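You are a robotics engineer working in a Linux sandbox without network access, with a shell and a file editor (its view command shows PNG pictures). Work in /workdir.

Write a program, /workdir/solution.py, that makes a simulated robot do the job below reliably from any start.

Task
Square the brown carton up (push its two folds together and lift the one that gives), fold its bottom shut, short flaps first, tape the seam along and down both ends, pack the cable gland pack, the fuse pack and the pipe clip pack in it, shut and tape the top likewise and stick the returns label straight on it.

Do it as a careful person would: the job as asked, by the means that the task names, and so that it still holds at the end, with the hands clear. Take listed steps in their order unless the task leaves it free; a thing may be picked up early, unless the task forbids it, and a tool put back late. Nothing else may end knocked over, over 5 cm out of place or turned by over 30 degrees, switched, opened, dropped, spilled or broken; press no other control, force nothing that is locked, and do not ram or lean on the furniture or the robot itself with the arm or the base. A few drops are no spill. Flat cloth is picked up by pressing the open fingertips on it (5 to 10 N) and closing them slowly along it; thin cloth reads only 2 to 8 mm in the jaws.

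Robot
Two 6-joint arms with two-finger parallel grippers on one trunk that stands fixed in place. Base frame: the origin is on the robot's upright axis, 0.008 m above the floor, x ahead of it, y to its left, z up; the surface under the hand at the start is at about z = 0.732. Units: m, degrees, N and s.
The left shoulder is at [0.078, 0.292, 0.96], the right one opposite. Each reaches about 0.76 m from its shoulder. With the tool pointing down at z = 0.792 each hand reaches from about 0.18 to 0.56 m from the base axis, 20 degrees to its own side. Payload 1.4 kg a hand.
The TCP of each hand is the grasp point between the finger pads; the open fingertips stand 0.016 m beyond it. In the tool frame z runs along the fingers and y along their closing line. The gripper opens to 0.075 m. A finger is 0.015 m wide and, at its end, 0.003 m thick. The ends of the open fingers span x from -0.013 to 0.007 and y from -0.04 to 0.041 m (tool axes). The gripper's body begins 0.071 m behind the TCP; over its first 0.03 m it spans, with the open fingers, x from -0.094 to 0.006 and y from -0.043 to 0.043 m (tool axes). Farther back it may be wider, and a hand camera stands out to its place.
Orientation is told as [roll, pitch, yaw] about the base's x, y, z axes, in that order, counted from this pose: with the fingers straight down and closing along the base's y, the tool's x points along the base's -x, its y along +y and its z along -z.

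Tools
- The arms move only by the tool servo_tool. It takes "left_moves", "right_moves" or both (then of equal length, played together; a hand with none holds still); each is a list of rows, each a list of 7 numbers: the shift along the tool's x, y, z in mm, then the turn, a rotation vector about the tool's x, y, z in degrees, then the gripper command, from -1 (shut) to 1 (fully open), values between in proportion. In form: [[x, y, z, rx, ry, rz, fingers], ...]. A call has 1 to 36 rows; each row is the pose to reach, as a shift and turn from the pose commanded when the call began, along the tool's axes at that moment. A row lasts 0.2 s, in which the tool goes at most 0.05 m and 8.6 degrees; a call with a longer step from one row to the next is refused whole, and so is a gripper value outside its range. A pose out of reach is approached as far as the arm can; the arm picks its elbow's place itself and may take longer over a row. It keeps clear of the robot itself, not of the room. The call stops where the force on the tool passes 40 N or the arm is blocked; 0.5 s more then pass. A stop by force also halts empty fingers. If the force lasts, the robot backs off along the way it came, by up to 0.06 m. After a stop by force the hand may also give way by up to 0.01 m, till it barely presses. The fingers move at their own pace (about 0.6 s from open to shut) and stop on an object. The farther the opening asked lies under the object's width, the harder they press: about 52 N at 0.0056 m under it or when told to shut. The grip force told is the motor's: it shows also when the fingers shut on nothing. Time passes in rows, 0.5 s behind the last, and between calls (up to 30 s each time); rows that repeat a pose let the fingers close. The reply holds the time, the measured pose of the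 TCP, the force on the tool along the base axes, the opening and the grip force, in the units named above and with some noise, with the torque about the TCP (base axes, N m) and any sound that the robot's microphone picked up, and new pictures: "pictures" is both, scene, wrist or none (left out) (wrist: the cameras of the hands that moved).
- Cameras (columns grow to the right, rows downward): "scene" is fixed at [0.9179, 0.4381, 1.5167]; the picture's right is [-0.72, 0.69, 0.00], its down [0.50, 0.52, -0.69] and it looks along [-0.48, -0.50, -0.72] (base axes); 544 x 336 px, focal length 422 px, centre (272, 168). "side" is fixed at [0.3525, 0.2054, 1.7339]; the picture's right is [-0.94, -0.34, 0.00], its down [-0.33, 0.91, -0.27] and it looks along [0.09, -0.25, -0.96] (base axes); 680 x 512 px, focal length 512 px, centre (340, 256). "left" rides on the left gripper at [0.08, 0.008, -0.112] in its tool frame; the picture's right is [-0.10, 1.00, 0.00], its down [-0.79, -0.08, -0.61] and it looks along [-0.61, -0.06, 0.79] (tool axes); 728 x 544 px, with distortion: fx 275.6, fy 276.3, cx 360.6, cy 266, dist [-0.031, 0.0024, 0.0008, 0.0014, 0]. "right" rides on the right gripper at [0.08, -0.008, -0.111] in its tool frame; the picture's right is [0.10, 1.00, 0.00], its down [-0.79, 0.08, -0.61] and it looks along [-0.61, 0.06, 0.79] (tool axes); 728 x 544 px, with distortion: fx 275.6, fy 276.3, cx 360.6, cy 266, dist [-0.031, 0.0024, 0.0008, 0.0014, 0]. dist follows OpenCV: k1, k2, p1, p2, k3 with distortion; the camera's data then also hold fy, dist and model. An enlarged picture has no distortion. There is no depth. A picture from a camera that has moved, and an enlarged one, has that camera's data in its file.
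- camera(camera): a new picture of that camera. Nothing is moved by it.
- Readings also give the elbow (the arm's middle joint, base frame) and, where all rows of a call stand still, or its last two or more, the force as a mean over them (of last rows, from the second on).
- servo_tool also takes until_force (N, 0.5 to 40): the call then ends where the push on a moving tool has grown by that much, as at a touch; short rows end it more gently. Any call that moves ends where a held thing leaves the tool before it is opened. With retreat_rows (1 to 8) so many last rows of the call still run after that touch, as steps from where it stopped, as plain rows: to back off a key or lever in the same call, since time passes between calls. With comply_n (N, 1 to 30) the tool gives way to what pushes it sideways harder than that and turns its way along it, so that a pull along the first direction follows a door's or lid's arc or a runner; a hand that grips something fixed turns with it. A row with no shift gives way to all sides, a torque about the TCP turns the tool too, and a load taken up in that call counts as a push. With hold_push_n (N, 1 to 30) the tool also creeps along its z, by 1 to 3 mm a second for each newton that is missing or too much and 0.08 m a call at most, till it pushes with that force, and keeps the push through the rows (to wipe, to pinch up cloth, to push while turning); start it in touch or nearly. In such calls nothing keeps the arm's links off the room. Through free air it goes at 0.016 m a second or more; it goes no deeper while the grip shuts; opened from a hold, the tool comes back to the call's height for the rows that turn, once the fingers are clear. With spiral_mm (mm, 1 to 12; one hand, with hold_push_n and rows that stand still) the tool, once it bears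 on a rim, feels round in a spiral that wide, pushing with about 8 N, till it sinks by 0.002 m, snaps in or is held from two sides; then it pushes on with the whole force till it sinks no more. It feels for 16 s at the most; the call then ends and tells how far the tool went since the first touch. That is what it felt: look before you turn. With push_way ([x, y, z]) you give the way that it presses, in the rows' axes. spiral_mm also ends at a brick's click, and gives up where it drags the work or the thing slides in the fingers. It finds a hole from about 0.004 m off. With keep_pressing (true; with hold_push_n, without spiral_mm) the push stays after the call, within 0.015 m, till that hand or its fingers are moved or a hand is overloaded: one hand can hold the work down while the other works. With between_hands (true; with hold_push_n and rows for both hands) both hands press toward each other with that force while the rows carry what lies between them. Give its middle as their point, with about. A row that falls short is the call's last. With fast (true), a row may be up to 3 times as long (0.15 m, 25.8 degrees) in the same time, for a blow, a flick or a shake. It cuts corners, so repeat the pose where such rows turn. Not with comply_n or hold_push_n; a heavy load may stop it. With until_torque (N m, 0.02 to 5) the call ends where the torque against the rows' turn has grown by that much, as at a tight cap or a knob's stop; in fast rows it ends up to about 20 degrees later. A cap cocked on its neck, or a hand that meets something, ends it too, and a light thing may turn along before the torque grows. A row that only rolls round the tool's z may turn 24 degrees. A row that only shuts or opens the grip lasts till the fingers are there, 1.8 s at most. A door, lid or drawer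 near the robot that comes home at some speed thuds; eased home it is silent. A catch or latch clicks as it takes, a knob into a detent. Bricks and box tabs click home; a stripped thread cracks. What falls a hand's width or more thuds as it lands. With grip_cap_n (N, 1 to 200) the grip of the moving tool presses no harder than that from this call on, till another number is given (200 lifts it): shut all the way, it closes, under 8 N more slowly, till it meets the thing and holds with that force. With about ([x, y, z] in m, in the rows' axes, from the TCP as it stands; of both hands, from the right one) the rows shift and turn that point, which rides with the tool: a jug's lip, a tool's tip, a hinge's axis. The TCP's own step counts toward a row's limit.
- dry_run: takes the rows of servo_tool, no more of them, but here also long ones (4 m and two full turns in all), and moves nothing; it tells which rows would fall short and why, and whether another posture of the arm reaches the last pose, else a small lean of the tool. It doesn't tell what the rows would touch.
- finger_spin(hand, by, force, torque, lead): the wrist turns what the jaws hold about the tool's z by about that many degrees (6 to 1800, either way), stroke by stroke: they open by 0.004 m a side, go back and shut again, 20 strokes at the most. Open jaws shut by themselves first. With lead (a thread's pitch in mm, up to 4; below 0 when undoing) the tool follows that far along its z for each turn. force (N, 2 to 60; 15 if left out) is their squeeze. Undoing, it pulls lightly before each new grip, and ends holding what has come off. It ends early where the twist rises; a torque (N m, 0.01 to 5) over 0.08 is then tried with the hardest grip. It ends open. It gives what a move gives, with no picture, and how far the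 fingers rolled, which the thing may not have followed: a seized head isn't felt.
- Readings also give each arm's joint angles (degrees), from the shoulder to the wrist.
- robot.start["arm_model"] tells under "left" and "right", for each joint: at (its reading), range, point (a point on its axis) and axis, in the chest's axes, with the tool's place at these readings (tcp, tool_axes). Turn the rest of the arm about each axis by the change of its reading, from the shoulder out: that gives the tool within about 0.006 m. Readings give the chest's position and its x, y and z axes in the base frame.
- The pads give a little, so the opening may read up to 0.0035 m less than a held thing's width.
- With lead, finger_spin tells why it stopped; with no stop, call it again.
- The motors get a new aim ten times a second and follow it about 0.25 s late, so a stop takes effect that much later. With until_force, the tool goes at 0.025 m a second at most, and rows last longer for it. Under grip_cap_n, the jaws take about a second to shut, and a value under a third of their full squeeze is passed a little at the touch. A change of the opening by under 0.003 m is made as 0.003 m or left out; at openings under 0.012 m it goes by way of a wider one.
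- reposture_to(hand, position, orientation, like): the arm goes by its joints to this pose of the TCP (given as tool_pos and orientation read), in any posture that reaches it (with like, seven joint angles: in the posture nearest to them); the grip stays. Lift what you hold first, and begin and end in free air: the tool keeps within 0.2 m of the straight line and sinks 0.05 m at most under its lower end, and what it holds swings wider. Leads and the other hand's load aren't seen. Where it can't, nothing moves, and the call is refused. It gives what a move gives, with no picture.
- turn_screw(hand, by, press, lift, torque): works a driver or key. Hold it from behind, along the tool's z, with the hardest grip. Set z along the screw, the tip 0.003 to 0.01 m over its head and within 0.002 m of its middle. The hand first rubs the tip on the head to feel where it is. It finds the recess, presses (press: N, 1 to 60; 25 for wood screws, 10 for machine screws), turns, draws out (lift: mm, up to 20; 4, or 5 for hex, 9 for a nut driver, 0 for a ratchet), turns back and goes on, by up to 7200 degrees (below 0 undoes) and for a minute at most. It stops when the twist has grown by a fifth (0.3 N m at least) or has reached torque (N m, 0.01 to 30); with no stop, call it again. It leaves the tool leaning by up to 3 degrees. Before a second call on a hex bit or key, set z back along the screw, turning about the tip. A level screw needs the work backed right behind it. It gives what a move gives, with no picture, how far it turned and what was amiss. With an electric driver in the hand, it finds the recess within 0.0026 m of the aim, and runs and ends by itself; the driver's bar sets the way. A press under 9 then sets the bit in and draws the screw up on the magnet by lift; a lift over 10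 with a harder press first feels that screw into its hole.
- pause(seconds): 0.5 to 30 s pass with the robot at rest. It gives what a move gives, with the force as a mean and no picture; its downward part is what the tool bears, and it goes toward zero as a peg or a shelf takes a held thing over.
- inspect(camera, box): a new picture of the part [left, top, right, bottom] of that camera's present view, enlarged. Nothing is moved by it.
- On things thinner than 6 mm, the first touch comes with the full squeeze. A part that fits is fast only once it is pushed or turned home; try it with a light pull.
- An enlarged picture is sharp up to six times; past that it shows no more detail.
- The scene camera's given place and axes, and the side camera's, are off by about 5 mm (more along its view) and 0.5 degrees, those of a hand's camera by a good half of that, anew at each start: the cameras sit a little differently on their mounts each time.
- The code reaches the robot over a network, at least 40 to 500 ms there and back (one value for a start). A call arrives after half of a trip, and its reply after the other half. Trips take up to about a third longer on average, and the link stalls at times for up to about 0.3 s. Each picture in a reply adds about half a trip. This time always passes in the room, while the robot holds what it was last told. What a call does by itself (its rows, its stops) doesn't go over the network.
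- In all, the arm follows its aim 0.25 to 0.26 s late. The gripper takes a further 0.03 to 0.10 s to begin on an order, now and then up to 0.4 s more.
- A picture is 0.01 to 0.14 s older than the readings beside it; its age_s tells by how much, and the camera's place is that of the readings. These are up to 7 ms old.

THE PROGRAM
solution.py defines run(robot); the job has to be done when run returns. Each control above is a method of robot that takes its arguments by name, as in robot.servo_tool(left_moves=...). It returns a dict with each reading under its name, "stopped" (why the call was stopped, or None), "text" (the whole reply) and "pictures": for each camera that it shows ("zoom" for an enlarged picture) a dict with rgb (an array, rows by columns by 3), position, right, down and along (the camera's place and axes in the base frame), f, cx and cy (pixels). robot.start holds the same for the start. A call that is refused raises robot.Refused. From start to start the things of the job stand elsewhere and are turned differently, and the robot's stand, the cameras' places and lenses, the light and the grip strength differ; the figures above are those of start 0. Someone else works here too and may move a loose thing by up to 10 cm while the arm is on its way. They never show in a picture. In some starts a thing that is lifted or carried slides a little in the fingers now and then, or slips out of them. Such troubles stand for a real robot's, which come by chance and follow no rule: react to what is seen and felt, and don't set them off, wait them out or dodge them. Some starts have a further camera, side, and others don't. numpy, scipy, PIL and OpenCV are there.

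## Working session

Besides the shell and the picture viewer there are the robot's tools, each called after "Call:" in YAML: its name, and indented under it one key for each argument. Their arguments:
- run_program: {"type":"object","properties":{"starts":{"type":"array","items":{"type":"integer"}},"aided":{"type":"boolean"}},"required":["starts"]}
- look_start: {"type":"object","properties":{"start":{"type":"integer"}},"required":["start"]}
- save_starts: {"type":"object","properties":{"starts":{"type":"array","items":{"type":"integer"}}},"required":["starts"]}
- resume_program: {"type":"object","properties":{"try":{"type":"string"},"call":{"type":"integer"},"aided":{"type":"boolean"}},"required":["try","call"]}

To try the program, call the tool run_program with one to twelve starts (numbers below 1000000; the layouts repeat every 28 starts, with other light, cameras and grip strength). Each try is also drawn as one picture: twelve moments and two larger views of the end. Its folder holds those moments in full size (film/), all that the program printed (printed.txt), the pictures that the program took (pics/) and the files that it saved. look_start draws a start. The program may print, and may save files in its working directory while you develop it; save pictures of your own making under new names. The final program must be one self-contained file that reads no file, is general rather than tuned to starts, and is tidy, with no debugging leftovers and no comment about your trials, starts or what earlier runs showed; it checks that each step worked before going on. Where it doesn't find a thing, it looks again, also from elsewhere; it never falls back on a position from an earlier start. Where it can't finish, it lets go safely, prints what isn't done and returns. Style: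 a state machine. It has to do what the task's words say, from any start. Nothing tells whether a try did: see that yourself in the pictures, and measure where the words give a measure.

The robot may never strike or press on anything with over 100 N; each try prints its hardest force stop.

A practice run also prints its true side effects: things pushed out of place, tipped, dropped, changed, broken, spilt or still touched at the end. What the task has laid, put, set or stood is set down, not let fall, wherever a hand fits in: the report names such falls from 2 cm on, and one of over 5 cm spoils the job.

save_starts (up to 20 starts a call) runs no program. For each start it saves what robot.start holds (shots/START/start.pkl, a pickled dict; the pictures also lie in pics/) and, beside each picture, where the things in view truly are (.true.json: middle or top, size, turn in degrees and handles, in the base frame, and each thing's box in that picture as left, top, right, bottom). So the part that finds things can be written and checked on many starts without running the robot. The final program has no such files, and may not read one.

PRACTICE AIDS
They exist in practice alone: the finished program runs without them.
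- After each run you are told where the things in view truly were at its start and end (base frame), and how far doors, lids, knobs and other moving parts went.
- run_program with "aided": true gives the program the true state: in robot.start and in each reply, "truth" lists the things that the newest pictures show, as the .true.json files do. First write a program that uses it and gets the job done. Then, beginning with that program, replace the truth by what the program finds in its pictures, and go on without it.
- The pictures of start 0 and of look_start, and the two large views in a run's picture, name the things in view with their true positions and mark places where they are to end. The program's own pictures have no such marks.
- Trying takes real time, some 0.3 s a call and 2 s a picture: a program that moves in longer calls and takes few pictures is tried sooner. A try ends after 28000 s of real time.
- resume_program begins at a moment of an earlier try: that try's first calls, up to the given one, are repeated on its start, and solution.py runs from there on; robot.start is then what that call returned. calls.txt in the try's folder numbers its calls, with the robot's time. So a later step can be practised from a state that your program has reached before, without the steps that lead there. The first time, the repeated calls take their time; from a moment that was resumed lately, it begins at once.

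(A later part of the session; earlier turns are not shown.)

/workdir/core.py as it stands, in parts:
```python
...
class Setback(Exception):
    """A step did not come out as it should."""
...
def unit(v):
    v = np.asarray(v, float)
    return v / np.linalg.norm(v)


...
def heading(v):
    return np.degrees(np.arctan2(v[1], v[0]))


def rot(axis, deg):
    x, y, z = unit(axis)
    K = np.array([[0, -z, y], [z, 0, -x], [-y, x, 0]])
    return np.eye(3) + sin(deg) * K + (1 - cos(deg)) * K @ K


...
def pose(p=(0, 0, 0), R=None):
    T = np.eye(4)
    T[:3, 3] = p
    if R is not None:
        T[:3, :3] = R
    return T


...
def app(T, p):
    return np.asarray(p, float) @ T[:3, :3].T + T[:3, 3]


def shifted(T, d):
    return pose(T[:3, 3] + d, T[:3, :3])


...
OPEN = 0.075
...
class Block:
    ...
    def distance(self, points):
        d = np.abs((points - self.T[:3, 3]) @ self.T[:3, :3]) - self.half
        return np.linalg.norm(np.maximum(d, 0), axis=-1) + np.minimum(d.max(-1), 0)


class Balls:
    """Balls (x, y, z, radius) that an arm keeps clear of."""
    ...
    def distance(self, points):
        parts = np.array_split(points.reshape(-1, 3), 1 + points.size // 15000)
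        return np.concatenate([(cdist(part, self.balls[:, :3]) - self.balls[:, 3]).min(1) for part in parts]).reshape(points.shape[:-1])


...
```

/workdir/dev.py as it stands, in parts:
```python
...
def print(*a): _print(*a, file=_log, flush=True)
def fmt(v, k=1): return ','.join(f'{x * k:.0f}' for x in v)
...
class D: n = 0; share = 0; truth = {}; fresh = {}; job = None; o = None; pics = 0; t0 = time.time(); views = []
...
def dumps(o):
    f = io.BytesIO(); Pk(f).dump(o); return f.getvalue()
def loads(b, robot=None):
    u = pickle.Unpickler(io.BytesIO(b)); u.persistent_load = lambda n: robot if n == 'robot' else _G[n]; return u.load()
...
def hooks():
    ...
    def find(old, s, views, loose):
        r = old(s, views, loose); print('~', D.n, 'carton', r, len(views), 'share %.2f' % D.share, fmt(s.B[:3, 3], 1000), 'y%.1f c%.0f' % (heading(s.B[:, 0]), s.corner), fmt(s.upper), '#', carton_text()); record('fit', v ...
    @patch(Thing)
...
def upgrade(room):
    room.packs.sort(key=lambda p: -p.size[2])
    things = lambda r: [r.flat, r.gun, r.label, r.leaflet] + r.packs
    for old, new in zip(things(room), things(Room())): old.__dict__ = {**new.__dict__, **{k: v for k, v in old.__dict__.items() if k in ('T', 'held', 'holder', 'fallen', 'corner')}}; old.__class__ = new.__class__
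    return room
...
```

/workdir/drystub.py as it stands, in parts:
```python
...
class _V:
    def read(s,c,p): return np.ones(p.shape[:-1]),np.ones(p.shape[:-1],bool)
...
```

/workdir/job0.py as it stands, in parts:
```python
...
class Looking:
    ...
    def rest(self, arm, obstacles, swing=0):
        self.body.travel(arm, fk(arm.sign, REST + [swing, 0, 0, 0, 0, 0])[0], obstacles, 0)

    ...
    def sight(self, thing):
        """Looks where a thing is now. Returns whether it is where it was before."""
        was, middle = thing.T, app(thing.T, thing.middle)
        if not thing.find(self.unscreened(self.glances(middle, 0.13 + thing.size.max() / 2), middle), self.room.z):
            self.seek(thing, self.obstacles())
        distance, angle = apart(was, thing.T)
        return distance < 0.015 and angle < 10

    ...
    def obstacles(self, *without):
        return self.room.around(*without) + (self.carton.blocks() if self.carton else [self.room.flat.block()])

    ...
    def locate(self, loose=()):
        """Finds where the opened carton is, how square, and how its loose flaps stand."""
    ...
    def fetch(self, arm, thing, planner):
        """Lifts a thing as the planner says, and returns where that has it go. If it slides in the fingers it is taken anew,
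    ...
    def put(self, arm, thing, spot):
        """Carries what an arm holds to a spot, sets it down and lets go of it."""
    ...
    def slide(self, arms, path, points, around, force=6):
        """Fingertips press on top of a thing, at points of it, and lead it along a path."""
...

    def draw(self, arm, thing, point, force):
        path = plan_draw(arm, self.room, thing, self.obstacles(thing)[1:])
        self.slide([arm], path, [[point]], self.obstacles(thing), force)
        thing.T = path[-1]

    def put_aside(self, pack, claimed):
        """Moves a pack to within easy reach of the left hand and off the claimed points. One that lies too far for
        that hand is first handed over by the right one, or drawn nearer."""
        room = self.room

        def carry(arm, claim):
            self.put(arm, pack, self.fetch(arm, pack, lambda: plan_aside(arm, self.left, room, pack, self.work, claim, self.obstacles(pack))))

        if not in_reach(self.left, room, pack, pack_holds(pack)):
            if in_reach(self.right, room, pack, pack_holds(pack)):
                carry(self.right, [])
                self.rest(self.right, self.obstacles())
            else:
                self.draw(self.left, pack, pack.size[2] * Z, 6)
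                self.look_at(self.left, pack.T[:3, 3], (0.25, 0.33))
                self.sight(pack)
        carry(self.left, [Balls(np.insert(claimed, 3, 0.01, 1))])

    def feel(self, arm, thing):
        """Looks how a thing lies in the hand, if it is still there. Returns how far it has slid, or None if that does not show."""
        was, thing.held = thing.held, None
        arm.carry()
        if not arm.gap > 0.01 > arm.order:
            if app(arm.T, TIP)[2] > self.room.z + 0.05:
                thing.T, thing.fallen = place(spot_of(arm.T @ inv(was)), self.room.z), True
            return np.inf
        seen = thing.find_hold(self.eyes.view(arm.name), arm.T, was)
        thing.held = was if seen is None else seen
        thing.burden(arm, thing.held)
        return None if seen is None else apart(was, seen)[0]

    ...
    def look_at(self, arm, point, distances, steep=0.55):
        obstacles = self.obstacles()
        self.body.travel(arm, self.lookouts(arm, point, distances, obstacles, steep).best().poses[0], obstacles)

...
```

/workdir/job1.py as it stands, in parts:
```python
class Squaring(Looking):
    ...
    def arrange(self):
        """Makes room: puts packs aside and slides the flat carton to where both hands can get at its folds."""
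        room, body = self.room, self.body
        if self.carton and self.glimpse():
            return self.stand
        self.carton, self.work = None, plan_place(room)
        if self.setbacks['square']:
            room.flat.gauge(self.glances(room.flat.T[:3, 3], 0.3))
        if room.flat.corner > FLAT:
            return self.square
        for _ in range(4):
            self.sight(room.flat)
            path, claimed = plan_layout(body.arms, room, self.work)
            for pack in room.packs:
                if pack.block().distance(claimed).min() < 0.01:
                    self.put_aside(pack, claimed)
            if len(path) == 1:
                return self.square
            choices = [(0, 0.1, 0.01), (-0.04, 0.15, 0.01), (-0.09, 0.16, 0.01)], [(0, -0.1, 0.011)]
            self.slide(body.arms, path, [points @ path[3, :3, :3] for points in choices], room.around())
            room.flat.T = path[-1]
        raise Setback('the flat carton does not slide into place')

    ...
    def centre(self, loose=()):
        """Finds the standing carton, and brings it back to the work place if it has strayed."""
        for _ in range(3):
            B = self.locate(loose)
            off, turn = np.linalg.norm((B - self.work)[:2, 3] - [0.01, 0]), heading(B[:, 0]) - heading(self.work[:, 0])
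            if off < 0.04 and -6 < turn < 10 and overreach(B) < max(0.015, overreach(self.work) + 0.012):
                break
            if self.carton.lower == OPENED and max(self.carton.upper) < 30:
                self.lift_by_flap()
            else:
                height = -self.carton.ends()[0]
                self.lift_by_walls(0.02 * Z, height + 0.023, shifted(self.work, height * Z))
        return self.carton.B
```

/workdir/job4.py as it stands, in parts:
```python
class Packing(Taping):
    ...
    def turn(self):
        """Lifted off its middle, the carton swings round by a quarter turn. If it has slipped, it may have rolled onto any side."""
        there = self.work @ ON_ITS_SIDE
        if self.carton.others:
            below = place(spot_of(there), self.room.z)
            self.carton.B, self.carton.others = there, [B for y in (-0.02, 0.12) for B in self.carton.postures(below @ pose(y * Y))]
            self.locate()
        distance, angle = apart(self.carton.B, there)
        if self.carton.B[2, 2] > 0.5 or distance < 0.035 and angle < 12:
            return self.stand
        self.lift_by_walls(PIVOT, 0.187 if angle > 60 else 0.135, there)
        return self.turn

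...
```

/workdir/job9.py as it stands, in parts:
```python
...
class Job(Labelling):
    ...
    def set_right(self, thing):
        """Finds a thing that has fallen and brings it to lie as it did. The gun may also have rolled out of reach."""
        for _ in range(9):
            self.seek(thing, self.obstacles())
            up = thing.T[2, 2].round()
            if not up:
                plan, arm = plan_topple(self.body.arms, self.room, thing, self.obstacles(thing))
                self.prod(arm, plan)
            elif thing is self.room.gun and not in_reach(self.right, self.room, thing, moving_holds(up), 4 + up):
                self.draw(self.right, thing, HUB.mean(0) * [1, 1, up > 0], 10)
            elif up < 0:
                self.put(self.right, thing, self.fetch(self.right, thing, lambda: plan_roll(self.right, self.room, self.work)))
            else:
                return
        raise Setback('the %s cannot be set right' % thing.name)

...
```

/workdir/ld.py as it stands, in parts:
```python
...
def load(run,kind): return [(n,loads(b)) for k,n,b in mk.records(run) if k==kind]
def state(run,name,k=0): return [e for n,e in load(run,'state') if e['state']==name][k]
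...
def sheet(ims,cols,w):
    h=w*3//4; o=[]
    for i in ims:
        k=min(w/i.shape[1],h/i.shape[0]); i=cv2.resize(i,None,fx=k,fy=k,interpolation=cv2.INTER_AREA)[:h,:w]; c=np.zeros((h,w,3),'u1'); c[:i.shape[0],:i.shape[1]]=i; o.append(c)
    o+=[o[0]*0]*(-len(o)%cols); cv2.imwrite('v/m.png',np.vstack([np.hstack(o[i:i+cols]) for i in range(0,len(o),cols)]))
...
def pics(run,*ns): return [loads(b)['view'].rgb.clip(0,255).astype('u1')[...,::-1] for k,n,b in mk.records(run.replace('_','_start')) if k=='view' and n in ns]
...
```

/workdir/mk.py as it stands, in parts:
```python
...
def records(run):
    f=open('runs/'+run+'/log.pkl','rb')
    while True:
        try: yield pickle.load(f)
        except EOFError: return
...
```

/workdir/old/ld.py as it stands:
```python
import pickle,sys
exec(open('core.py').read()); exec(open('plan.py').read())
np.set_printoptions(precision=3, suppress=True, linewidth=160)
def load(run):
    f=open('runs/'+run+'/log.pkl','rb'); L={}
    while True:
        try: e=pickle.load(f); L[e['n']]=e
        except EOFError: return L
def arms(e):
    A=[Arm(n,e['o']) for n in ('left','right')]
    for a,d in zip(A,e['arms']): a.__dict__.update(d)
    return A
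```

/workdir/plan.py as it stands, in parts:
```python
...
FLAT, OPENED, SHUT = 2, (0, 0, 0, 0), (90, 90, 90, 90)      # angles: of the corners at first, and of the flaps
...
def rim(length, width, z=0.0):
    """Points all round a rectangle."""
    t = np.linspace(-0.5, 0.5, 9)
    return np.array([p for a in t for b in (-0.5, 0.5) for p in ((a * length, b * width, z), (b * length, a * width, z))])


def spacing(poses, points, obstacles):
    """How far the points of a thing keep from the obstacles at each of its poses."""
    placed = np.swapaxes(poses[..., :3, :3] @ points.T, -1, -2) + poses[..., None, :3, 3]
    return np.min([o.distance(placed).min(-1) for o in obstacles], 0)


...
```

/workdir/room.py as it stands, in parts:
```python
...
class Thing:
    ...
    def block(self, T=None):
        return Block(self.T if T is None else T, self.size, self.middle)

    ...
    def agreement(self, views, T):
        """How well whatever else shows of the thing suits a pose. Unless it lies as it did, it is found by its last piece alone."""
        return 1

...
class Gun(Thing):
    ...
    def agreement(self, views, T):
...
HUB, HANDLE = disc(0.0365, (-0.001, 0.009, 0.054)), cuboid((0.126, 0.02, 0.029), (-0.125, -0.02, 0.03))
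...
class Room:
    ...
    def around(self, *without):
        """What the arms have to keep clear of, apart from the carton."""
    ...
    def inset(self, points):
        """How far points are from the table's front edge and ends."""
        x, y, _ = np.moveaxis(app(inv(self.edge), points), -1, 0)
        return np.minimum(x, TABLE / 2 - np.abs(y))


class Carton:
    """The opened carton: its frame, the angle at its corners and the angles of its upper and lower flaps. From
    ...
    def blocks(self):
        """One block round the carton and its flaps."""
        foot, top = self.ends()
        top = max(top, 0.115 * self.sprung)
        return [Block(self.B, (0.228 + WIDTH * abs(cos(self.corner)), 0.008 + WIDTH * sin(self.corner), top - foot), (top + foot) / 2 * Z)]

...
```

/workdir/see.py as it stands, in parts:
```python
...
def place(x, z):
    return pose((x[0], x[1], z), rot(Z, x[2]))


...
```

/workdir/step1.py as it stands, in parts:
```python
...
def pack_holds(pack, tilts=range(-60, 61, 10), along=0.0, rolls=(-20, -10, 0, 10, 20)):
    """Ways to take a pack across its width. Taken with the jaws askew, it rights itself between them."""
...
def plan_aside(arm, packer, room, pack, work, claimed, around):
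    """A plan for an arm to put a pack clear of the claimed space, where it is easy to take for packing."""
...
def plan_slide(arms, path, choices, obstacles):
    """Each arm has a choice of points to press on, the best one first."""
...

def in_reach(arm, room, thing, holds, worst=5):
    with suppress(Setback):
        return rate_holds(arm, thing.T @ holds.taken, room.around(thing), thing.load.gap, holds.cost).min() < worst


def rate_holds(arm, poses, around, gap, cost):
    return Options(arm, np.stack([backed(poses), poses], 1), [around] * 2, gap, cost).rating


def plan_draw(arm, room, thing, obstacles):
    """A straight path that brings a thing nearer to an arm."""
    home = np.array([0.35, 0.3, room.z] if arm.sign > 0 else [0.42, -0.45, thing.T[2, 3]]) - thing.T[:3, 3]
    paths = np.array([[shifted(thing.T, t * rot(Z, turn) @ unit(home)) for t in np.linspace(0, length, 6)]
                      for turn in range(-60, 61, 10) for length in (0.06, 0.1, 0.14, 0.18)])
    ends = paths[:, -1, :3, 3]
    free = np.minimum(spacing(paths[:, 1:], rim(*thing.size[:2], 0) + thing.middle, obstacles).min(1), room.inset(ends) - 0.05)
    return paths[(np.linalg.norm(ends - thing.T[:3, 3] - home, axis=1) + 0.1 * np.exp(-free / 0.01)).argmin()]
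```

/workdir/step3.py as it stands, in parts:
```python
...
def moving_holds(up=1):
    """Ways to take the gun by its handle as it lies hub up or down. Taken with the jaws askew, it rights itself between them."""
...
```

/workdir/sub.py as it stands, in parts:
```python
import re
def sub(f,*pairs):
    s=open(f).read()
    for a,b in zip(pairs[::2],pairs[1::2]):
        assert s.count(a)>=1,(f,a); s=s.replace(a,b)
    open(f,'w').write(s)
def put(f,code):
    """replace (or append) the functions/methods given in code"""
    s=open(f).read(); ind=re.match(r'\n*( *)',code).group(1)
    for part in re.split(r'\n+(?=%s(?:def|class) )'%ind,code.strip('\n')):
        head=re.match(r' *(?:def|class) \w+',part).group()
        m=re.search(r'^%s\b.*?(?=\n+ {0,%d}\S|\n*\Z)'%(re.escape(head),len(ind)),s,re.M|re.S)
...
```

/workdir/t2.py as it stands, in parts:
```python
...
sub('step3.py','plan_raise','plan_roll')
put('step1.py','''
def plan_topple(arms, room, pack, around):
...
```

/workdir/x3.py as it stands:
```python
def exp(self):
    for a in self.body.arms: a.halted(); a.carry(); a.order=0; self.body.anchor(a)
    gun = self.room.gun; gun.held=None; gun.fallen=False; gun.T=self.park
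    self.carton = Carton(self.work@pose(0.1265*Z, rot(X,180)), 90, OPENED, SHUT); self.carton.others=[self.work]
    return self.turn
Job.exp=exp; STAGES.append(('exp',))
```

Call:
resume_program:
  try: "147_start416"
  call: 418
  aided: true

```text
start 416: the program ran to its end; ended at 684 s after 45 calls; force stops 0; side effects: pk glands is still touched; picture: runs/154_start416/film.png
truly, at the start (base frame, m): brown carton middle [0.454, -0.152, 0.743], turned -105.0 degrees; cable gland pack middle [0.397, 0.109, 0.761], turned 42.0 degrees; brown carton inside top [0.41, -0.141, 0.82], turned -105.0 degrees; fuse pack middle [0.518, 0.081, 0.751], turned -155.0 degrees; pipe clip pack middle [0.602, 0.24, 0.76], turned 135.0 degrees; returns label middle [0.697, 0.076, 0.817], turned -109.0 degrees; brown carton left bottom flap middle [0.38, -0.097, 0.75], turned to 0.0 degrees (shut 90.0, open 0.0); brown carton front bottom flap middle [0.368, -0.13, 0.743], turned to 0.0 degrees (shut 90.0, open 0.0); brown carton back bottom flap middle [0.329, -0.275, 0.752], turned to 0.0 degrees (shut 90.0, open 0.0); brown carton left wall middle [0.463, -0.119, 0.75], turned to 2.0 degrees (shut 90.0, open 0.0); brown carton right bottom flap middle [0.324, -0.31, 0.746], turned to -0.0 degrees (shut 90.0, open 0.0); brown carton back wall middle [0.415, -0.297, 0.752], turned to 178.0 degrees (shut 90.0, open 0.0); brown carton right wall middle [0.406, -0.332, 0.746], turned to 2.0 degrees (shut 90.0, open 0.0); brown carton left top flap middle [0.545, -0.14, 0.75], turned to 0.0 degrees (shut 90.0, open 0.0); brown carton front top flap middle [0.539, -0.175, 0.743], turned to 0.0 degrees (shut 90.0, open 0.0); brown carton back top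 flap middle [0.501, -0.32, 0.752], turned to 0.0 degrees (shut 90.0, open 0.0)
truly, at the end (base frame, m): brown carton middle [0.513, -0.04, 0.794], turned -52.0 degrees; cable gland pack middle [0.482, 0.349, 0.774], turned 45.0 degrees; brown carton inside top [0.452, -0.087, 0.749], turned -52.0 degrees; fuse pack middle [0.441, 0.215, 0.751], turned 150.0 degrees; pipe clip pack middle [0.602, 0.24, 0.76], turned 135.0 degrees; returns label middle [0.697, 0.076, 0.817], turned -109.0 degrees; brown carton back top flap middle [0.397, -0.139, 0.883], turned to 1.0 degrees (shut 90.0, open 0.0); brown carton right top flap middle [0.523, -0.177, 0.879], turned to 1.4 degrees (shut 90.0, open 0.0); brown carton back wall middle [0.396, -0.14, 0.794], turned to 92.5 degrees (shut 90.0, open 0.0); blue tape gun middle [0.333, -0.511, 0.77], turned 39.0 degrees; brown carton left top flap middle [0.386, -0.002, 0.879], turned to 1.4 degrees (shut 90.0, open 0.0); brown carton right wall middle [0.524, -0.177, 0.794], turned to 87.5 degrees (shut 90.0, open 0.0); brown carton back bottom flap middle [0.426, -0.116, 0.743], turned to 90.2 degrees (shut 90.0, open 0.0); brown carton front top flap middle [0.512, -0.04, 0.883], turned to 1.2 degrees (shut 90.0, open 0.0); label feeder middle [0.722, 0.067, 0.779], turned -109.0 degrees; brown carton right bottom flap middle [0.499, -0.148, 0.747], turned to 89.9 degrees (shut 90.0, open 0.0)
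truly, parts that move: brown carton left bottom flap turns from 90 (shut) to 0 (open) degrees: 0 at the start, 0 to 112.3 on the way, 89.9 at the end; brown carton front bottom flap turns from 90 (shut) to 0 (open) degrees: 0 at the start, -3.4 to 90.3 on the way, 90.2 at the end; brown carton back bottom flap turns from 90 (shut) to 0 (open) degrees: 0 at the start, -8.3 to 90.3 on the way, 90.2 at the end; brown carton left wall turns from 90 (shut) to 0 (open) degrees: 2 at the start, 2 to 135 on the way, 87.5 at the end; brown carton right bottom flap turns from 90 (shut) to 0 (open) degrees: -0 at the start, -0 to 119 on the way, 89.9 at the end; brown carton back wall turns from 90 (shut) to 0 (open) degrees: 178 at the start, 45 to 178 on the way, 92.5 at the end; brown carton right wall turns from 90 (shut) to 0 (open) degrees: 2 at the start, 2 to 135 on the way, 87.5 at the end; brown carton left top flap turns from 90 (shut) to 0 (open) degrees: 0 at the start, 0 to 14.4 on the way, 1.4 at the end
```

```bash
cd /workdir && ./lt 154_416 50; cp v/s417.py solution.py
```

```text
= 363 exp 526s @461,-76,794 y-58 t90
= 365 turn 527s @461,-76,794 y-58 t90
~ 369 carton 0.0 4 share 0.44 462,-69,822 y-58.0 c90 0,0,0,0 # @461,-76,794 y-58 t90
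~ 369 carton 0.77 4 share 0.78 459,-72,796 y-58.7 c95 0,0,0,0 # @461,-76,794 y-58 t90
~ 369 carton 0.0 4 share 0.44 476,-60,822 y-58.0 c90 0,0,0,0 # @461,-76,794 y-58 t90
~ 369 carton 0.73 4 share 0.74 458,-73,870 y-58.2 c85 0,0,0,0 # @461,-76,794 y-58 t90
~ 369 carton 0.0 4 share 0.34 413,-99,822 y-58.0 c90 0,0,0,0 # @461,-76,794 y-58 t90
~ 369 carton 0.77 4 share 0.78 459,-72,796 y-58.7 c95 0,0,0,0 # @461,-76,794 y-58 t90
~ 369 carton 0.0 4 share 0.29 595,14,822 y-58.0 c90 0,0,0,0 # @461,-76,794 y-58 t90
~ 369 carton 0.73 4 share 0.74 458,-73,870 y-58.3 c85 0,0,0,0 # @461,-76,794 y-58 t90
~ 369 carton 0.0 4 share 0.33 532,-25,822 y-58.0 c90 0,0,0,0 # @461,-76,794 y-58 t90
= 369 stand 535s @461,-76,794 y-58 t90
= 369 take_pack 535s @461,-76,794 y-58 t90
~ 373 carton 0.76 4 share 0.77 459,-72,796 y-58.7 c95 0,0,0,0 # @461,-76,794 y-58 t90
  374 travel l 388,48,816 e 2,0,0 F 0,-1,0 # @461,-76,794 y-58 t90 
  375 travel r 529,-196,809 e -0,-1,-0 F 1,1,-1 # @461,-76,794 y-58 t90 
~ 379 carton 0.68 4 share 0.69 456,-69,796 y-57.3 c91 0,0,0,0 # @461,-76,794 y-58 t90
  382 lead l 399,26,817 e 0,-0,1 F 0,-1,-1 | r 516,-175,808 e -1,-1,-2 F 0,1,0 # @463,-78,794 y-58 t90 
  383 lead l 400,25,817 e 1,-1,2 F 2,-3,-1 | r 515,-174,808 e -2,0,-2 F -2,3,1 # @464,-78,794 y-59 t90 
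  384 lead l 401,25,817 e 2,-1,1 F 4,-6,-1 | r 514,-172,809 e -2,2,-1 F -3,6,0 # @468,-76,794 y-61 t90 
  385 lead l 401,25,820 e 2,-2,1 F 3,-5,0 | r 514,-173,809 e -2,2,-3 F -4,6,1 # @468,-76,794 y-61 t90 
  386 lead l 366,-6,823 e 7,2,4 F 6,-8,-1 | r 516,-177,814 e -1,1,2 F -5,5,1 # @452,-92,797 y-50 t90 
  387 lead l 366,-6,823 e 7,2,4 F 6,-8,-1 | r 516,-177,814 e -1,1,2 F -6,4,1 # @452,-92,797 y-50 t90 
  388 lead l 367,-6,822 e 7,1,6 F 5,-6,-1 | r 517,-177,810 e -0,-0,1 F -4,5,0 # @453,-92,795 y-50 t90 
  389 lead l 365,-7,819 e 5,0,3 F 2,-3,-1 | r 517,-178,808 e -0,-1,-2 F -1,3,-0 # @454,-90,794 y-52 t90 
  390 lead l 362,-5,817 e 2,2,1 F 0,-2,-1 | r 518,-178,808 e 1,-2,-2 F 0,1,-0 # @454,-90,794 y-52 t90 
  391 lead l 341,12,817 e -2,1,1 F -1,1,2 | r 536,-193,810 e 1,1,1 F -0,-1,-0 # @454,-90,794 y-52 t90 
  392 travel l 306,301,1023 e -1,1,1 F -1,0,3 # @454,-90,794 y-52 t90 
  393 travel r 308,-301,1022 e 1,-1,0 F 0,-0,-0 # @454,-90,794 y-52 t90 
~ 397 carton 0.78 4 share 0.79 451,-84,796 y-51.7 c93 0,0,0,0 # @454,-90,794 y-52 t90
~ 397 carton 0.78 4 share 0.79 451,-84,796 y-51.7 c93 0,0,0,0 # @454,-90,794 y-52 t90
~ 397 carton 0.78 4 share 0.78 451,-84,796 y-51.7 c93 0,0,0,0 # @454,-90,794 y-52 t90
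~ 401 carton 0.77 4 share 0.77 451,-84,796 y-51.8 c93 0,0,0,0 # @454,-90,794 y-52 t90
  402 travel l 477,356,811 e -1,-1,-1 F 1,1,-3 g 75 # @454,-90,794 y-52 t90 
  404 travel l 482,364,798 e -1,-1,-1 F 1,1,-1 g 75 # @454,-90,794 y-52 t90 
  405 fetch l 502,382,757 e 1,-1,1 F 1,1,-3 g 75 # @454,-90,794 y-52 t90 
  406 grip l 505,382,757 e 4,-1,1 F 0,0,-2 g 53 # @454,-90,794 y-52 t90 
  407 fetch l 478,362,774 e -3,-1,-4 F -1,-0,4 g 53 # @454,-90,794 y-52 t90 
~ 408 hold ('-2,0,1', '0,0,0', '476,360,773') ('482,349,774', 2)
= 408 stow_pack 586s @454,-90,794 y-52 t90
Not done: pack the cable gland pack, pack the fuse pack, pack the pipe clip pack, fold the top, tape the top, put the tape gun back, st
= end 408 586s @454,-90,794 y-52 t90
```

```bash
cd /workdir && python3 - <<'EOF'
from sub import *
sub('job4.py','''            self.locate()
        distance''','''            self.look_at(self.left, app(there, -0.11 * X), (0.36, 0.43))
            self.locate()
        distance''')
sub('dev.py',"'share %.2f' % D.share, fmt(s.B[:3, 3], 1000)","'tape %.2f' % s.agreement(views), fmt(s.B[:3, 3], 1000)")
EOF
sed -n '484,493p' runs/147_start417/calls.txt | cut -c1-90 | tr '\n' ';'; python3 mk.py until=stow_pack 148_start417 take_gun as=exp x3.py
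```

```text
484 641.3 s servo_tool;485 642.1 s servo_tool;486 646.5 s servo_tool;487 652.1 s servo_tool;488 656.9 s servo_tool;489 656.9 s inspect;490 657.0 s inspect;491 657.2 s camera;492 657.3 s camera;493 660.2 s servo_tool;resume 148_start417 251
```

Call:
resume_program:
  try: "147_start417"
  call: 489
  aided: true

```text
start 417: the program ran to its end; ended at 790 s after 104 calls; force stops 0; side effects: pk glands is still touched; picture: runs/155_start417/film.png
truly, at the start (base frame, m): brown carton middle [0.392, -0.165, 0.734], turned -102.0 degrees; cable gland pack middle [0.598, 0.221, 0.752], turned 178.0 degrees; brown carton inside top [0.348, -0.155, 0.811], turned -102.0 degrees; fuse pack middle [0.456, -0.01, 0.742], turned -13.0 degrees; pipe clip pack middle [0.581, 0.022, 0.751], turned 168.0 degrees; returns label middle [0.698, -0.005, 0.807], turned -101.0 degrees; brown carton back bottom flap middle [0.273, -0.293, 0.743], turned to 0.0 degrees (shut 90.0, open 0.0); brown carton front bottom flap middle [0.305, -0.146, 0.734], turned to 0.0 degrees (shut 90.0, open 0.0); brown carton back wall middle [0.36, -0.311, 0.743], turned to 178.0 degrees (shut 90.0, open 0.0); brown carton left bottom flap middle [0.316, -0.112, 0.741], turned to 0.0 degrees (shut 90.0, open 0.0); brown carton left wall middle [0.399, -0.13, 0.741], turned to 2.0 degrees (shut 90.0, open 0.0); brown carton back top flap middle [0.447, -0.33, 0.743], turned to 0.0 degrees (shut 90.0, open 0.0); brown carton front top flap middle [0.479, -0.183, 0.734], turned to 0.0 degrees (shut 90.0, open 0.0); brown carton left top flap middle [0.482, -0.148, 0.741], turned to 0.0 degrees (shut 90.0, open 0.0)
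truly, at the end (base frame, m): brown carton middle [0.517, -0.046, 0.785], turned -52.0 degrees; cable gland pack middle [0.594, 0.221, 0.761], turned 177.0 degrees; brown carton inside top [0.457, -0.094, 0.74], turned -52.0 degrees; fuse pack middle [0.505, 0.338, 0.742], turned 45.0 degrees; pipe clip pack middle [0.466, 0.183, 0.751], turned 121.0 degrees; returns label middle [0.698, -0.005, 0.807], turned -101.0 degrees; brown carton back top flap middle [0.4, -0.147, 0.874], turned to -1.3 degrees (shut 90.0, open 0.0); label feeder middle [0.724, -0.01, 0.77], turned -101.0 degrees; brown carton right top flap middle [0.528, -0.184, 0.87], turned to 0.7 degrees (shut 90.0, open 0.0); brown carton front top flap middle [0.517, -0.047, 0.874], turned to 0.9 degrees (shut 90.0, open 0.0); brown carton back wall middle [0.401, -0.147, 0.785], turned to 92.5 degrees (shut 90.0, open 0.0); brown carton front bottom flap middle [0.487, -0.07, 0.734], turned to 90.2 degrees (shut 90.0, open 0.0); brown carton left wall middle [0.389, -0.009, 0.785], turned to 87.5 degrees (shut 90.0, open 0.0); brown carton left bottom flap middle [0.414, -0.038, 0.738], turned to 89.8 degrees (shut 90.0, open 0.0); blue tape gun middle [0.313, -0.494, 0.761], turned 52.0 degrees; brown carton left top flap middle [0.394, -0.014, 0.869], turned to 10.6 degrees (shut 90.0, open 0.0)
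truly, parts that move: brown carton back bottom flap turns from 90 (shut) to 0 (open) degrees: 0 at the start, -8.5 to 90.3 on the way, 90.2 at the end; brown carton front bottom flap turns from 90 (shut) to 0 (open) degrees: 0 at the start, 0 to 90.3 on the way, 90.2 at the end; brown carton back wall turns from 90 (shut) to 0 (open) degrees: 178 at the start, 45 to 178 on the way, 92.5 at the end; brown carton left bottom flap turns from 90 (shut) to 0 (open) degrees: 0 at the start, 0 to 112.9 on the way, 89.8 at the end; brown carton left wall turns from 90 (shut) to 0 (open) degrees: 2 at the start, 2 to 135 on the way, 87.5 at the end; brown carton back top flap turns from 90 (shut) to 0 (open) degrees: 0 at the start, -1.3 to 2.8 on the way, -1.3 at the end; brown carton front top flap turns from 90 (shut) to 0 (open) degrees: 0 at the start, -1.1 to 1.5 on the way, 0.9 at the end; brown carton left top flap turns from 90 (shut) to 0 (open) degrees: 0 at the start, 0 to 23.6 on the way, 10.6 at the end
```

```bash
cd /workdir && ./lt 155_417 60 | grep -v "carton 0.0 \| lead "
```

```text
= 251 exp 512s @487,-67,791 y-57 t85
= 253 turn 513s @486,-58,785 y-55 t90
  254 travel l 325,124,977 e -2,1,0 F -1,1,2 # @486,-58,785 y-55 t90 
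  259 travel l 336,76,1013 e 1,-1,4 F -1,0,2 # @486,-58,785 y-55 t90 
~ 263 carton 0.62 4 tape 0.28 477,-60,787 y-54.9 c92 0,0,0,0 # @486,-58,785 y-55 t90
~ 263 carton 0.59 4 tape 0.00 476,-59,861 y-54.8 c88 0,0,0,0 # @486,-58,785 y-55 t90
~ 263 carton 0.62 4 tape 0.28 477,-60,787 y-54.9 c92 0,0,0,0 # @486,-58,785 y-55 t90
~ 263 carton 0.59 4 tape 0.00 476,-59,861 y-54.8 c88 0,0,0,0 # @486,-58,785 y-55 t90
= 263 stand 535s @486,-58,785 y-55 t90
= 263 take_pack 535s @486,-58,785 y-55 t90
~ 267 carton 0.60 4 tape 0.27 477,-60,787 y-54.9 c92 0,0,0,0 # @486,-58,785 y-55 t90
  268 travel l 395,55,805 e -1,0,-1 F -1,1,1 # @486,-58,785 y-55 t90 
  269 travel r 563,-174,812 e 0,-1,-0 F -0,1,-1 # @486,-58,785 y-55 t90 
~ 273 carton 0.59 4 tape 0.28 475,-58,787 y-55.1 c91 0,0,0,0 # @486,-58,785 y-55 t90
  284 travel l 305,300,1022 e -2,0,0 F -0,0,3 # @458,-98,785 y-52 t90 
  285 travel r 307,-301,1022 e -1,-1,-0 F 0,0,0 # @458,-98,785 y-52 t90 
~ 289 carton 0.71 4 tape 0.28 448,-97,787 y-53.0 c93 0,0,0,0 # @458,-98,785 y-52 t90
~ 289 carton 0.71 4 tape 0.28 448,-97,787 y-53.0 c93 0,0,0,0 # @458,-98,785 y-52 t90
~ 289 carton 0.70 4 tape 0.28 448,-97,787 y-53.0 c93 0,0,0,0 # @458,-98,785 y-52 t90
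~ 293 carton 0.70 4 tape 0.28 448,-97,787 y-52.9 c93 0,0,0,0 # @458,-98,785 y-52 t90
  294 travel l 363,16,806 e -0,1,-0 F 0,-2,-1 # @458,-98,785 y-52 t90 
  295 travel r 541,-209,814 e 3,-2,1 F 0,1,-1 # @458,-98,785 y-52 t90 
~ 299 carton 0.65 4 tape 0.30 448,-98,787 y-52.2 c91 0,0,0,0 # @458,-98,785 y-52 t90
  313 travel l 307,299,1024 e -1,-1,2 F -0,1,1 # @460,-98,785 y-51 t90 
  314 travel r 307,-301,1023 e -0,-1,1 F 0,0,-1 # @460,-98,785 y-51 t90 
~ 318 carton 0.69 4 tape 0.28 450,-97,787 y-52.3 c93 0,0,0,0 # @460,-98,785 y-51 t90
```

```bash
cd /workdir && python3 - <<'EOF'
from sub import *
sub('job1.py','''height + 0.023, shifted(self.work, height * Z))''','''height + 0.023, self.work @ pose(height * Z, rot(Z, 3)))''')
EOF
cat > t5.py <<'EOF'
exec(open('ld.py').read())
import os
J={}
for d in sorted(glob.glob('runs/1[34][0-9]_start*'))[::-1]:
    L=int(d.split('start')[1])%28
    if L in J or not os.path.exists(d+'/log.pkl') or ' take_pack ' not in open(d+'/log.txt').read() or ' arrange ' not in open(d+'/log.txt').read(): continue
    S=[loads(b) for k,n,b in mk.records(d[5:]) if k=='state']
    a,t=([e['job'] for e in S if e['state']==s][0] for s in('arrange','take_pack'))
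    J[L]=dumps((upgrade(a.room),upgrade(t.room),t.carton.B,t.work))
pickle.dump(J,open('rooms.pkl','wb')); print(sorted(J))
EOF
python3 t5.py; nproc; sed -n 1,40p drystub.py | cut -c1-200
```

```text
[0, 1, 4, 5, 8, 10, 11, 12, 13, 14, 16, 17, 18, 19, 20, 21, 22, 23, 24, 26]
2
@patch(Looking)
def put_aside(old,s,pack,c): OUT.append('aside'+pack.name[0]+'2'*bool(s.carton)); return old(s,pack,c)
@patch(Looking)
def slide(old,s,arms,*a): OUT.append('slide%d'%len(arms)); return old(s,arms,*a)

Labelling.shows_white=lambda *a:False; Thing.refine=lambda s,v,z,g,p=0:(1,place(g,z))
class _V:
    def read(s,c,p): return np.ones(p.shape[:-1]),np.ones(p.shape[:-1],bool)
Eyes.view=lambda *a,**k:_V()

@patch(Squaring)
def lift_by_flap(old,s):
    p=plan_stand(s.left,stand_path(s.carton,s.work),90,s.room.around()); OUT.append('st%d:%.1f'%(s.carton.lower==SHUT,p.cost)); return old(s)

if os.environ.get('J'):
    @patch(Squaring)
    def stand(old,s):
        if s.carton.B[2,2]>0.5:
            r=np.random.default_rng(int(1e4*s.room.flat.T[0,3])+len(OUT)); a=r.integers(8)*45; t=r.choice([-8,0,8]); d=float(os.environ['J'])
            s.carton.B=shifted(s.carton.B,d*rot(Z,a)@X)@pose(R=rot(Z,t)); OUT.clear(); OUT.append('(%s y%.0f)'%(fmt(s.carton.B[:2,3],1000),heading(s.carton.B[:,0])))
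        return old(s)
```

```bash
cd /workdir && cat > t6.py <<'EOF'
exec(open('ld.py').read())
J=pickle.load(open('rooms.pkl','rb')); arms=state('148_start410','arrange')['job'].body.arms; l,r=arms
for a in arms: a.offset=np.zeros(6); a.shift=np.zeros(3)
stage=int(sys.argv[1]); rng=np.random.default_rng(1); C=Counter(); bad=[]
def best(arm,pack,around):
    h=pack_holds(pack)
    try: return rate_holds(arm,pack.T@h.taken,around,OPEN,h.cost).min()
    except Setback: return np.inf
for L,b in sorted(J.items()):
    ra,rt,B,work=loads(b); room=(ra,rt)[stage]; extra=Carton(B,90,OPENED,SHUT).blocks() if stage else [room.flat.block()]
    for pack in room.packs:
        T0=pack.T; around=room.around(pack)+extra; n=0
        for i in range(300):
            pack.T=shifted(T0,rng.uniform(.04,.1)*rot(Z,rng.uniform(0,360))@X)@pose(R=rot(Z,rng.uniform(-30,30)))
            if spacing(pack.T,rim(*pack.size[:2],0.005),around[1:])<0.005 or room.inset(pack.T[:3,3])<0.05: continue
            n+=1; cl=best(l,pack,around)
            k='L' if cl<5 else 'R' if best(r,pack,around)<5 else 'D'
            C[k]+=1
            if k!='L': bad.append((L,stage,pack.name,pack.T,k,cl))
            if n==8: break
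        pack.T=T0
print(stage,C); pickle.dump(bad,open('bad%d.pkl'%stage,'wb'))
EOF
(python3 t6.py 0 & python3 t6.py 1; wait)
```

```text
1 Counter({'L': 465, 'D': 15})
0 Counter({'L': 460, 'D': 16, 'R': 4})
```

```bash
cd /workdir && python3 - <<'EOF'
from sub import *
s=open('step1.py').read(); i=s.index('def plan_draw')
open('step1.py','w').write(s[:i]+'''def plan_draw(arms, room, thing, points, around):
    """A straight path that brings a thing nearer to the first arm, and an arm that can lead it there by one of its points."""
    home = np.array([0.35, 0.3, room.z] if arms[0].sign > 0 else [0.42, -0.45, thing.T[2, 3]]) - thing.T[:3, 3]
    paths = np.array([[shifted(thing.T, t * rot(Z, turn) @ unit(home)) for t in np.linspace(0, length, 6)]
                      for turn in range(-80, 81, 10) for length in (0.06, 0.1, 0.14, 0.18)])
    ends = paths[:, -1, :3, 3]
    free = np.minimum(spacing(paths[:, 1:], rim(*thing.size[:2], 0) + thing.middle, around[1:]).min(1), room.inset(ends) - 0.05)
    cost = np.linalg.norm(ends - thing.T[:3, 3] - home, axis=1) + 0.1 * np.exp(-free / 0.01)
    for path, arm in product(paths[cost.argsort()[:8]], arms):
        with suppress(Setback):
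            plan_slide([arm], path, [points], around)
            return path, arm
    raise Setback('the %s is out of reach' % thing.name)
''')
sub('job0.py','''    def draw(self, arm, thing, point, force):
        path = plan_draw(arm, self.room, thing, self.obstacles(thing)[1:])
        self.slide([arm], path, [[point]], self.obstacles(thing), force)
        thing.T = path[-1]
''','''    def draw(self, arms, thing, points, force):
        path, arm = plan_draw(arms, self.room, thing, points, self.obstacles(thing))
        self.slide([arm], path, [points], self.obstacles(thing), force)
        thing.T = path[-1]
        self.rest(arm, self.obstacles())
''','''        if not in_reach(self.left, room, pack, pack_holds(pack)):
            if in_reach(self.right, room, pack, pack_holds(pack)):''','''        if not in_reach(self.left, pack, pack_holds(pack), self.obstacles(pack)):
            self.rest(self.left, self.obstacles())
            if in_reach(self.right, pack, pack_holds(pack), self.obstacles(pack)):''',
'''self.draw(self.left, pack, pack.size[2] * Z, 6)''','''self.draw(self.body.arms, pack, pack.size * [(0, 0, 1), (0.3, 0, 1), (-0.3, 0, 1)], 6)''')
sub('step1.py','''def in_reach(arm, room, thing, holds, worst=5):''','''def in_reach(arm, thing, holds, around, worst=5):''','thing.T @ holds.taken, room.around(thing), thing.load.gap','thing.T @ holds.taken, around, thing.load.gap')
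sub('job9.py','in_reach(self.right, self.room, thing, moving_holds(up), 4 + up)','in_reach(self.right, thing, moving_holds(up), self.room.around(thing), 4 + up)',
'self.draw(self.right, thing, HUB.mean(0) * [1, 1, up > 0], 10)','self.draw([self.right], thing, [HUB.mean(0) * [1, 1, up > 0]], 10)')
EOF
grep -n "in_reach\|\.draw(" step?.py job?.py | cut -c1-120
cat > t7.py <<'EOF'
exec(open('ld.py').read())
J=pickle.load(open('rooms.pkl','rb')); j=state('148_start410','arrange')['job']; arms=j.body.arms; l,r=arms
for a in arms: a.offset=np.zeros(6); a.shift=np.zeros(3)
stage=int(sys.argv[1])
def best(arm,pack,around):
    h=pack_holds(pack)
    try: return rate_holds(arm,pack.T@h.taken,around,OPEN,h.cost).min()
    except Setback: return np.inf
for L,_,name,T,k,cl in pickle.load(open('bad%d.pkl'%stage,'rb'))+[(18,0,'fuse pack',place([.632,.037,173],j.room.z),'?',0)]:
    ra,rt,B,work=loads(J[L]); room=(ra,rt)[stage]; extra=Carton(B,90,OPENED,SHUT).blocks() if stage else [room.flat.block()]
    pack=[p for p in room.packs if p.name==name][0]; pack.T=T; around=room.around(pack)+extra; o=[]
    gaps=[spacing(T,rim(*pack.size[:2],.005),[b]) for b in around[1:]]; near='%d:%.0f'%(np.argmin(gaps),min(gaps)*1000)
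    try:
        for _ in range(3):
            if best(l,pack,around)<5: o.append('ok'); break
            if best(r,pack,around)<5: pack.T=plan_aside(r,l,room,pack,work,[],around)[2]; o.append('R'); continue
            path,arm=plan_draw(arms,room,pack,pack.size*[(0,0,1),(.3,0,1),(-.3,0,1)],around); pack.T=path[-1]; o.append('d%s(%s f%.0f)'%(arm.name[0],fmt(pack.T[:2,3],1000),1000*spacing(path[1:],rim(*pack.size[:2],.01),around[1:]).min()))
    except Setback as e: o.append(str(e)[-12:])
    print(L,stage,name[:4],fmt(T[:2,3],1000),'%.0f'%heading(T[:,0]),k,'%.1f'%cl,near,*o)
EOF
(python3 t7.py 0 > v/a.txt & python3 t7.py 1 > v/b.txt; wait); cat v/a.txt v/b.txt
```

```text
step1.py:229:def in_reach(arm, thing, holds, around, worst=5):
job0.py:239:        if not in_reach(self.left, pack, pack_holds(pack), self.obstacles(pack)):
job0.py:241:            if in_reach(self.right, pack, pack_holds(pack), self.obstacles(pack)):
job0.py:245:                self.draw(self.body.arms, pack, pack.size * [(0, 0, 1), (0.3, 0, 1), (-0.3, 0, 1)], 6)
job9.py:75:            elif thing is self.room.gun and not in_reach(self.right, thing, moving_holds(up), self.room.aroun
job9.py:76:                self.draw([self.right], thing, [HUB.mean(0) * [1, 1, up > 0]], 10)
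1 0 pipe 691,160 73 D inf 2:50 dl(603,113 f36) ok
1 0 pipe 647,60 45 D inf 2:5 dl(600,98 f17) ok
1 0 pipe 660,112 81 D inf 2:10 dl(600,114 f20) ok
1 0 fuse 682,-149 165 R inf 2:27 cannot reach
1 0 fuse 641,-116 136 D inf 2:19 dl(583,-100 f17) cannot reach
1 0 fuse 627,-158 138 R inf 6:12 cannot reach
1 0 fuse 662,-144 131 D inf 2:29 dl(572,-102 f12) ok
1 0 fuse 634,-164 114 D inf 6:26 dl(603,-113 f19) cannot reach
1 0 fuse 638,-114 127 D inf 2:15 dl(580,-98 f15) cannot reach
1 0 fuse 661,-242 129 R inf 0:9 cannot reach
1 0 fuse 631,-233 154 R inf 0:33 cannot reach
10 0 fuse 644,2 103 D inf 6:6 dl(542,150 f31) ok
10 0 fuse 644,32 104 D inf 2:12 dl(534,174 f20) ok
10 0 fuse 557,42 101 D inf 4:8 dl(499,212 f6) ok
10 0 fuse 612,6 103 D 5.5 6:13 dl(517,159 f13) ok
12 0 fuse 438,241 115 D 9.7 2:8 dl(366,310 f15) ok
17 0 fuse 528,257 80 D 5.3 2:20 dl(399,313 f13) ok
17 0 fuse 526,252 84 D 8.2 2:19 dl(379,356 f24) ok
18 0 fuse 630,16 162 D 8.9 6:18 dl(457,64 f15) ok
20 0 cabl 203,387 95 D 5.1 5:31 dl(358,295 f-10) ok
18 0 fuse 632,37 173 ? 0.0 2:-0 dl(452,46 f5) ok
1 1 cabl 781,185 136 D inf 5:32 dl(684,211 f12) ok
1 1 pipe 608,33 44 D inf 2:18 dl(584,88 f24) ok
1 1 pipe 626,45 79 D 6.4 2:5 dl(571,68 f15) ok
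1 1 fuse 763,102 152 D inf 4:36 dl(705,118 f23) ok
1 1 fuse 788,96 -179 D inf 2:40 out of reach
1 1 fuse 785,63 -170 D inf 2:7 out of reach
1 1 fuse 763,95 -166 D inf 2:23 dl(710,121 f18) dl(666,80 f1) dl(576,37 f-2)
1 1 fuse 803,141 -175 D inf 4:29 out of reach
1 1 fuse 786,59 179 D inf 2:8 out of reach
1 1 fuse 745,90 -179 D inf 2:13 dl(705,135 f12) ok
1 1 fuse 744,138 -174 D inf 4:15 dl(697,102 f15) dl(611,51 f-5) dl(521,7 f8)
10 1 fuse 635,20 129 D inf 2:14 dl(507,146 f31) ok
10 1 fuse 624,14 125 D inf 2:29 dl(499,144 f40) ok
11 1 fuse 625,337 179 D 7.8 2:20 dl(473,433 f35) ok
12 1 fuse 441,277 103 D inf 2:5 dl(358,333 f21) ok
18 1 fuse 632,37 173 ? 0.0 2:-0 dl(457,78 f-2) ok
```

```bash
cd /workdir && python3 - <<'EOF'
from sub import *
s=open('job0.py').read(); i=s.index('        room = self.room\n\n        def carry'); k=s.index('    def feel(')
open('job0.py','w').write(s[:i]+'''        left, right = self.body.arms

        def plan(arm, claim=()):
            return plan_aside(arm, left, self.room, pack, self.work, list(claim), self.obstacles(pack))

        def can_carry(arm):
            with suppress(Setback):
                return in_reach(arm, pack, pack_holds(pack), self.obstacles(pack)) and plan(arm)

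        for _ in range(3):
            if can_carry(left):
                break
            self.rest(left, self.obstacles())
            if can_carry(right):
                self.put(right, pack, self.fetch(right, pack, lambda: plan(right)))
                self.rest(right, self.obstacles())
            else:
                self.draw([left, right], pack, pack.size * [(0, 0, 1), (0.3, 0, 1), (-0.3, 0, 1)], 6)
                self.look_at(left, pack.T[:3, 3], (0.25, 0.33))
                self.sight(pack)
        self.put(left, pack, self.fetch(left, pack, lambda: plan(left, [Balls(np.insert(claimed, 3, 0.01, 1))])))

'''+s[k:])
sub('job1.py','''                if pack.block().distance(claimed).min() < 0.01:''','''                if pack.block().distance(claimed).min() < 0.01 or not in_reach(self.left, pack, pack_holds(pack), room.around(pack)):''')
EOF
cat da; time ./da all 2>&1 | cut -c1-150
```

```text
#!/bin/sh
python3 dry.py "$@" | sed 's/check_label ok [0-9]*s//; s/st[01]:[012]\.[0-9]//g; s/aside. //g; s/slide2 //; s/reach([a-z_]* r -[0-9])//g; s/SETBACK //' | tr '\n' ';' | tr -s ' ' | cut -c1-2500
0 ;1 ;2 ;3 ;4 ;5 ;6 ;7 ;8 st0:6.3 ;9 ;10 ;11 ;12 ;13 ;14 ;15 ;16 ;17 st0:3.0 ;18 ;19 ;20 ;21 ;22 ;23 ;24 ;25 ;26 ;27 slide1 ;31 ;55 slide1 ;57 ;66 ;69
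real	3m40.964s
user	6m53.792s
sys	0m2.521s
```

```bash
cd /workdir && awk '/^= 251 take_gun/{f=1} f' runs/148_start417/log.txt | sed 's/wall [0-9]* [^@]*@/@/; s/ g 0//g' | grep -v "settle\| cover " | cut -c1-140 | sed -n '8,50p'; cat > t8.py <<'EOF'
exec(open('ld.py').read())
sheet(pics('148_417',300,302)+[cv2.imread(f) for f in sorted(glob.glob('runs/148_start417/film/*'))[-2:]],2,560)
EOF
python3 t8.py
```

```text
~ 265 hold ('1,0,-3', '0,0,0', '317,-484,782') ('328,-483,780', 0)
~ 268 carton 0.7840909090909091 3 share 0.78 435,-100,861 y-43.9 c87 88,49,88,54 # @444,-100,859 y-44 t90
  269 travel l 390,-57,1006 e 1,0,1 F 1,-1,-2 g 75 # @444,-100,859 y-44 t90 
~ 272 carton 0.7435294117647059 3 share 0.74 435,-99,861 y-44.4 c88 88,49,88,54 # @444,-100,859 y-44 t90
~ 282 carton 0.6844262295081968 2 share 0.68 432,-101,861 y-44.3 c88 90,90,90,90 # @444,-100,859 y-44 t90
= 282 start_tape 344s @444,-100,859 y-44 t90
!STOP 283 stopped in row 36 (right hand): the held thing left the tool; the commanded pose is now the measured one
!SETBACK 284 an arm has been stopped ['start_tape:2390', 'travel:464', 'go:452', 'move:399', 'play:2760', 'play:445']
start_tape: an arm has been stopped
  285 come_away l 395,-61,920 e 5,-4,3 F -0,0,-2 g 45 | r 566,-283,891 e 28,-3,26 F -1,-0,-2 # @452,-108,859 y-44 t90 
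  287 travel r 308,-300,1023 e 0,-0,1 F -1,-0,3 # @452,-108,859 y-44 t90 
  288 retrace l 395,-61,920 e 5,-4,3 F -0,0,-2 g 45 # @452,-108,859 y-44 t90 
  289 retrace l 395,-61,920 e 5,-4,3 F -0,0,-2 g 45 # @452,-108,859 y-44 t90 
  290 retrace l 395,-61,930 e 6,-4,7 F -1,1,-1 g 45 # @452,-108,859 y-44 t90 
  291 retrace l 395,-61,937 e 6,-4,7 F -1,1,0 g 48 # @452,-108,859 y-44 t90 
  292 retrace l 395,-60,941 e 5,-3,4 F -1,1,2 g 54 # @450,-108,859 y-44 t90 
  293 retrace l 393,-57,946 e 3,-0,2 F -1,1,2 g 60 # @450,-107,859 y-44 t90 
  294 retrace l 391,-55,949 e 1,2,-2 F -1,1,3 g 70 # @450,-107,859 y-44 t90 
  295 retrace l 391,-55,957 e 1,2,-1 F -1,1,2 g 74 # @450,-107,859 y-44 t90 
  296 retrace l 391,-55,1008 e 2,1,2 F -0,0,-1 g 74 # @450,-107,859 y-44 t90 
  298 travel l 305,299,1023 e -3,-1,1 F -0,-0,-1 g 3 # @450,-107,859 y-44 t90 
  299 travel r 446,-292,956 e 2,-2,-1 F 0,0,-0 # @450,-107,859 y-44 t90 
~ 300 tape gun False 1 share 0.68 False ('656,-360,807', 124.0) 0,0,100 90
  301 travel r 496,-345,974 e -1,1,-2 F 0,-0,-1 # @450,-107,859 y-44 t90 
~ 302 tape gun False 2 share 0.68 False ('656,-360,807', 124.0) 0,0,100 90
  303 travel r 332,-614,877 e -0,-0,-3 F 0,-0,-1 # @450,-107,859 y-44 t90 
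~ 304 tape gun False 3 share 0.36 False ('656,-360,807', 124.0) 0,0,100 90
  305 travel r 169,-636,927 e 0,3,-1 F -0,0,1 # @450,-107,859 y-44 t90 
~ 306 tape gun False 4 share 0.36 False ('656,-360,807', 124.0) 0,0,100 90
  307 travel r 476,-604,882 e -1,0,1 F -0,0,-0 # @450,-107,859 y-44 t90 
~ 308 tape gun False 5 share 0.25 False ('656,-360,807', 124.0) 0,0,100 90
  309 travel r 224,-746,1023 e -2,1,-3 F -0,1,1 # @450,-107,859 y-44 t90 
~ 310 tape gun False 6 share 0.25 False ('656,-360,807', 124.0) 0,0,100 90
  311 travel r 286,-404,914 e 0,-2,0 F 1,1,-2 # @395,-160,859 y-44 t90 
~ 312 tape gun False 7 share 0.31 False ('656,-360,807', 124.0) 0,0,100 90
!RECOVER 312 Setback('the tape gun is not to be seen') ['come_away:2795', 'come_away:2656', 'set_right:2662', 'seek:1833']
recover: the tape gun is not to be seen
  313 come_away l 305,299,1022 e -3,-1,0 F -0,0,-1 | r 286,-404,914 e 0,-1,0 F 1,1,-1 # @395,-160,859 y-44 t90 
  314 travel l 305,299,1022 e -3,-1,0 F -0,0,-1 # @395,-160,859 y-44 t90 
  315 travel r 305,-301,1022 e -2,-1,-0 F -1,0,4 # @450,-107,859 y-44 t90 
  316 travel r 445,-290,955 e 1,-1,-1 F 0,0,0 # @450,-107,859 y-44 t90 
~ 317 tape gun False 1 share 0.31 False ('656,-360,807', 124.0) 0,0,100 90
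  318 travel r 497,-345,975 e -1,2,-1 F 1,-1,-2 # @450,-107,859 y-44 t90 
```

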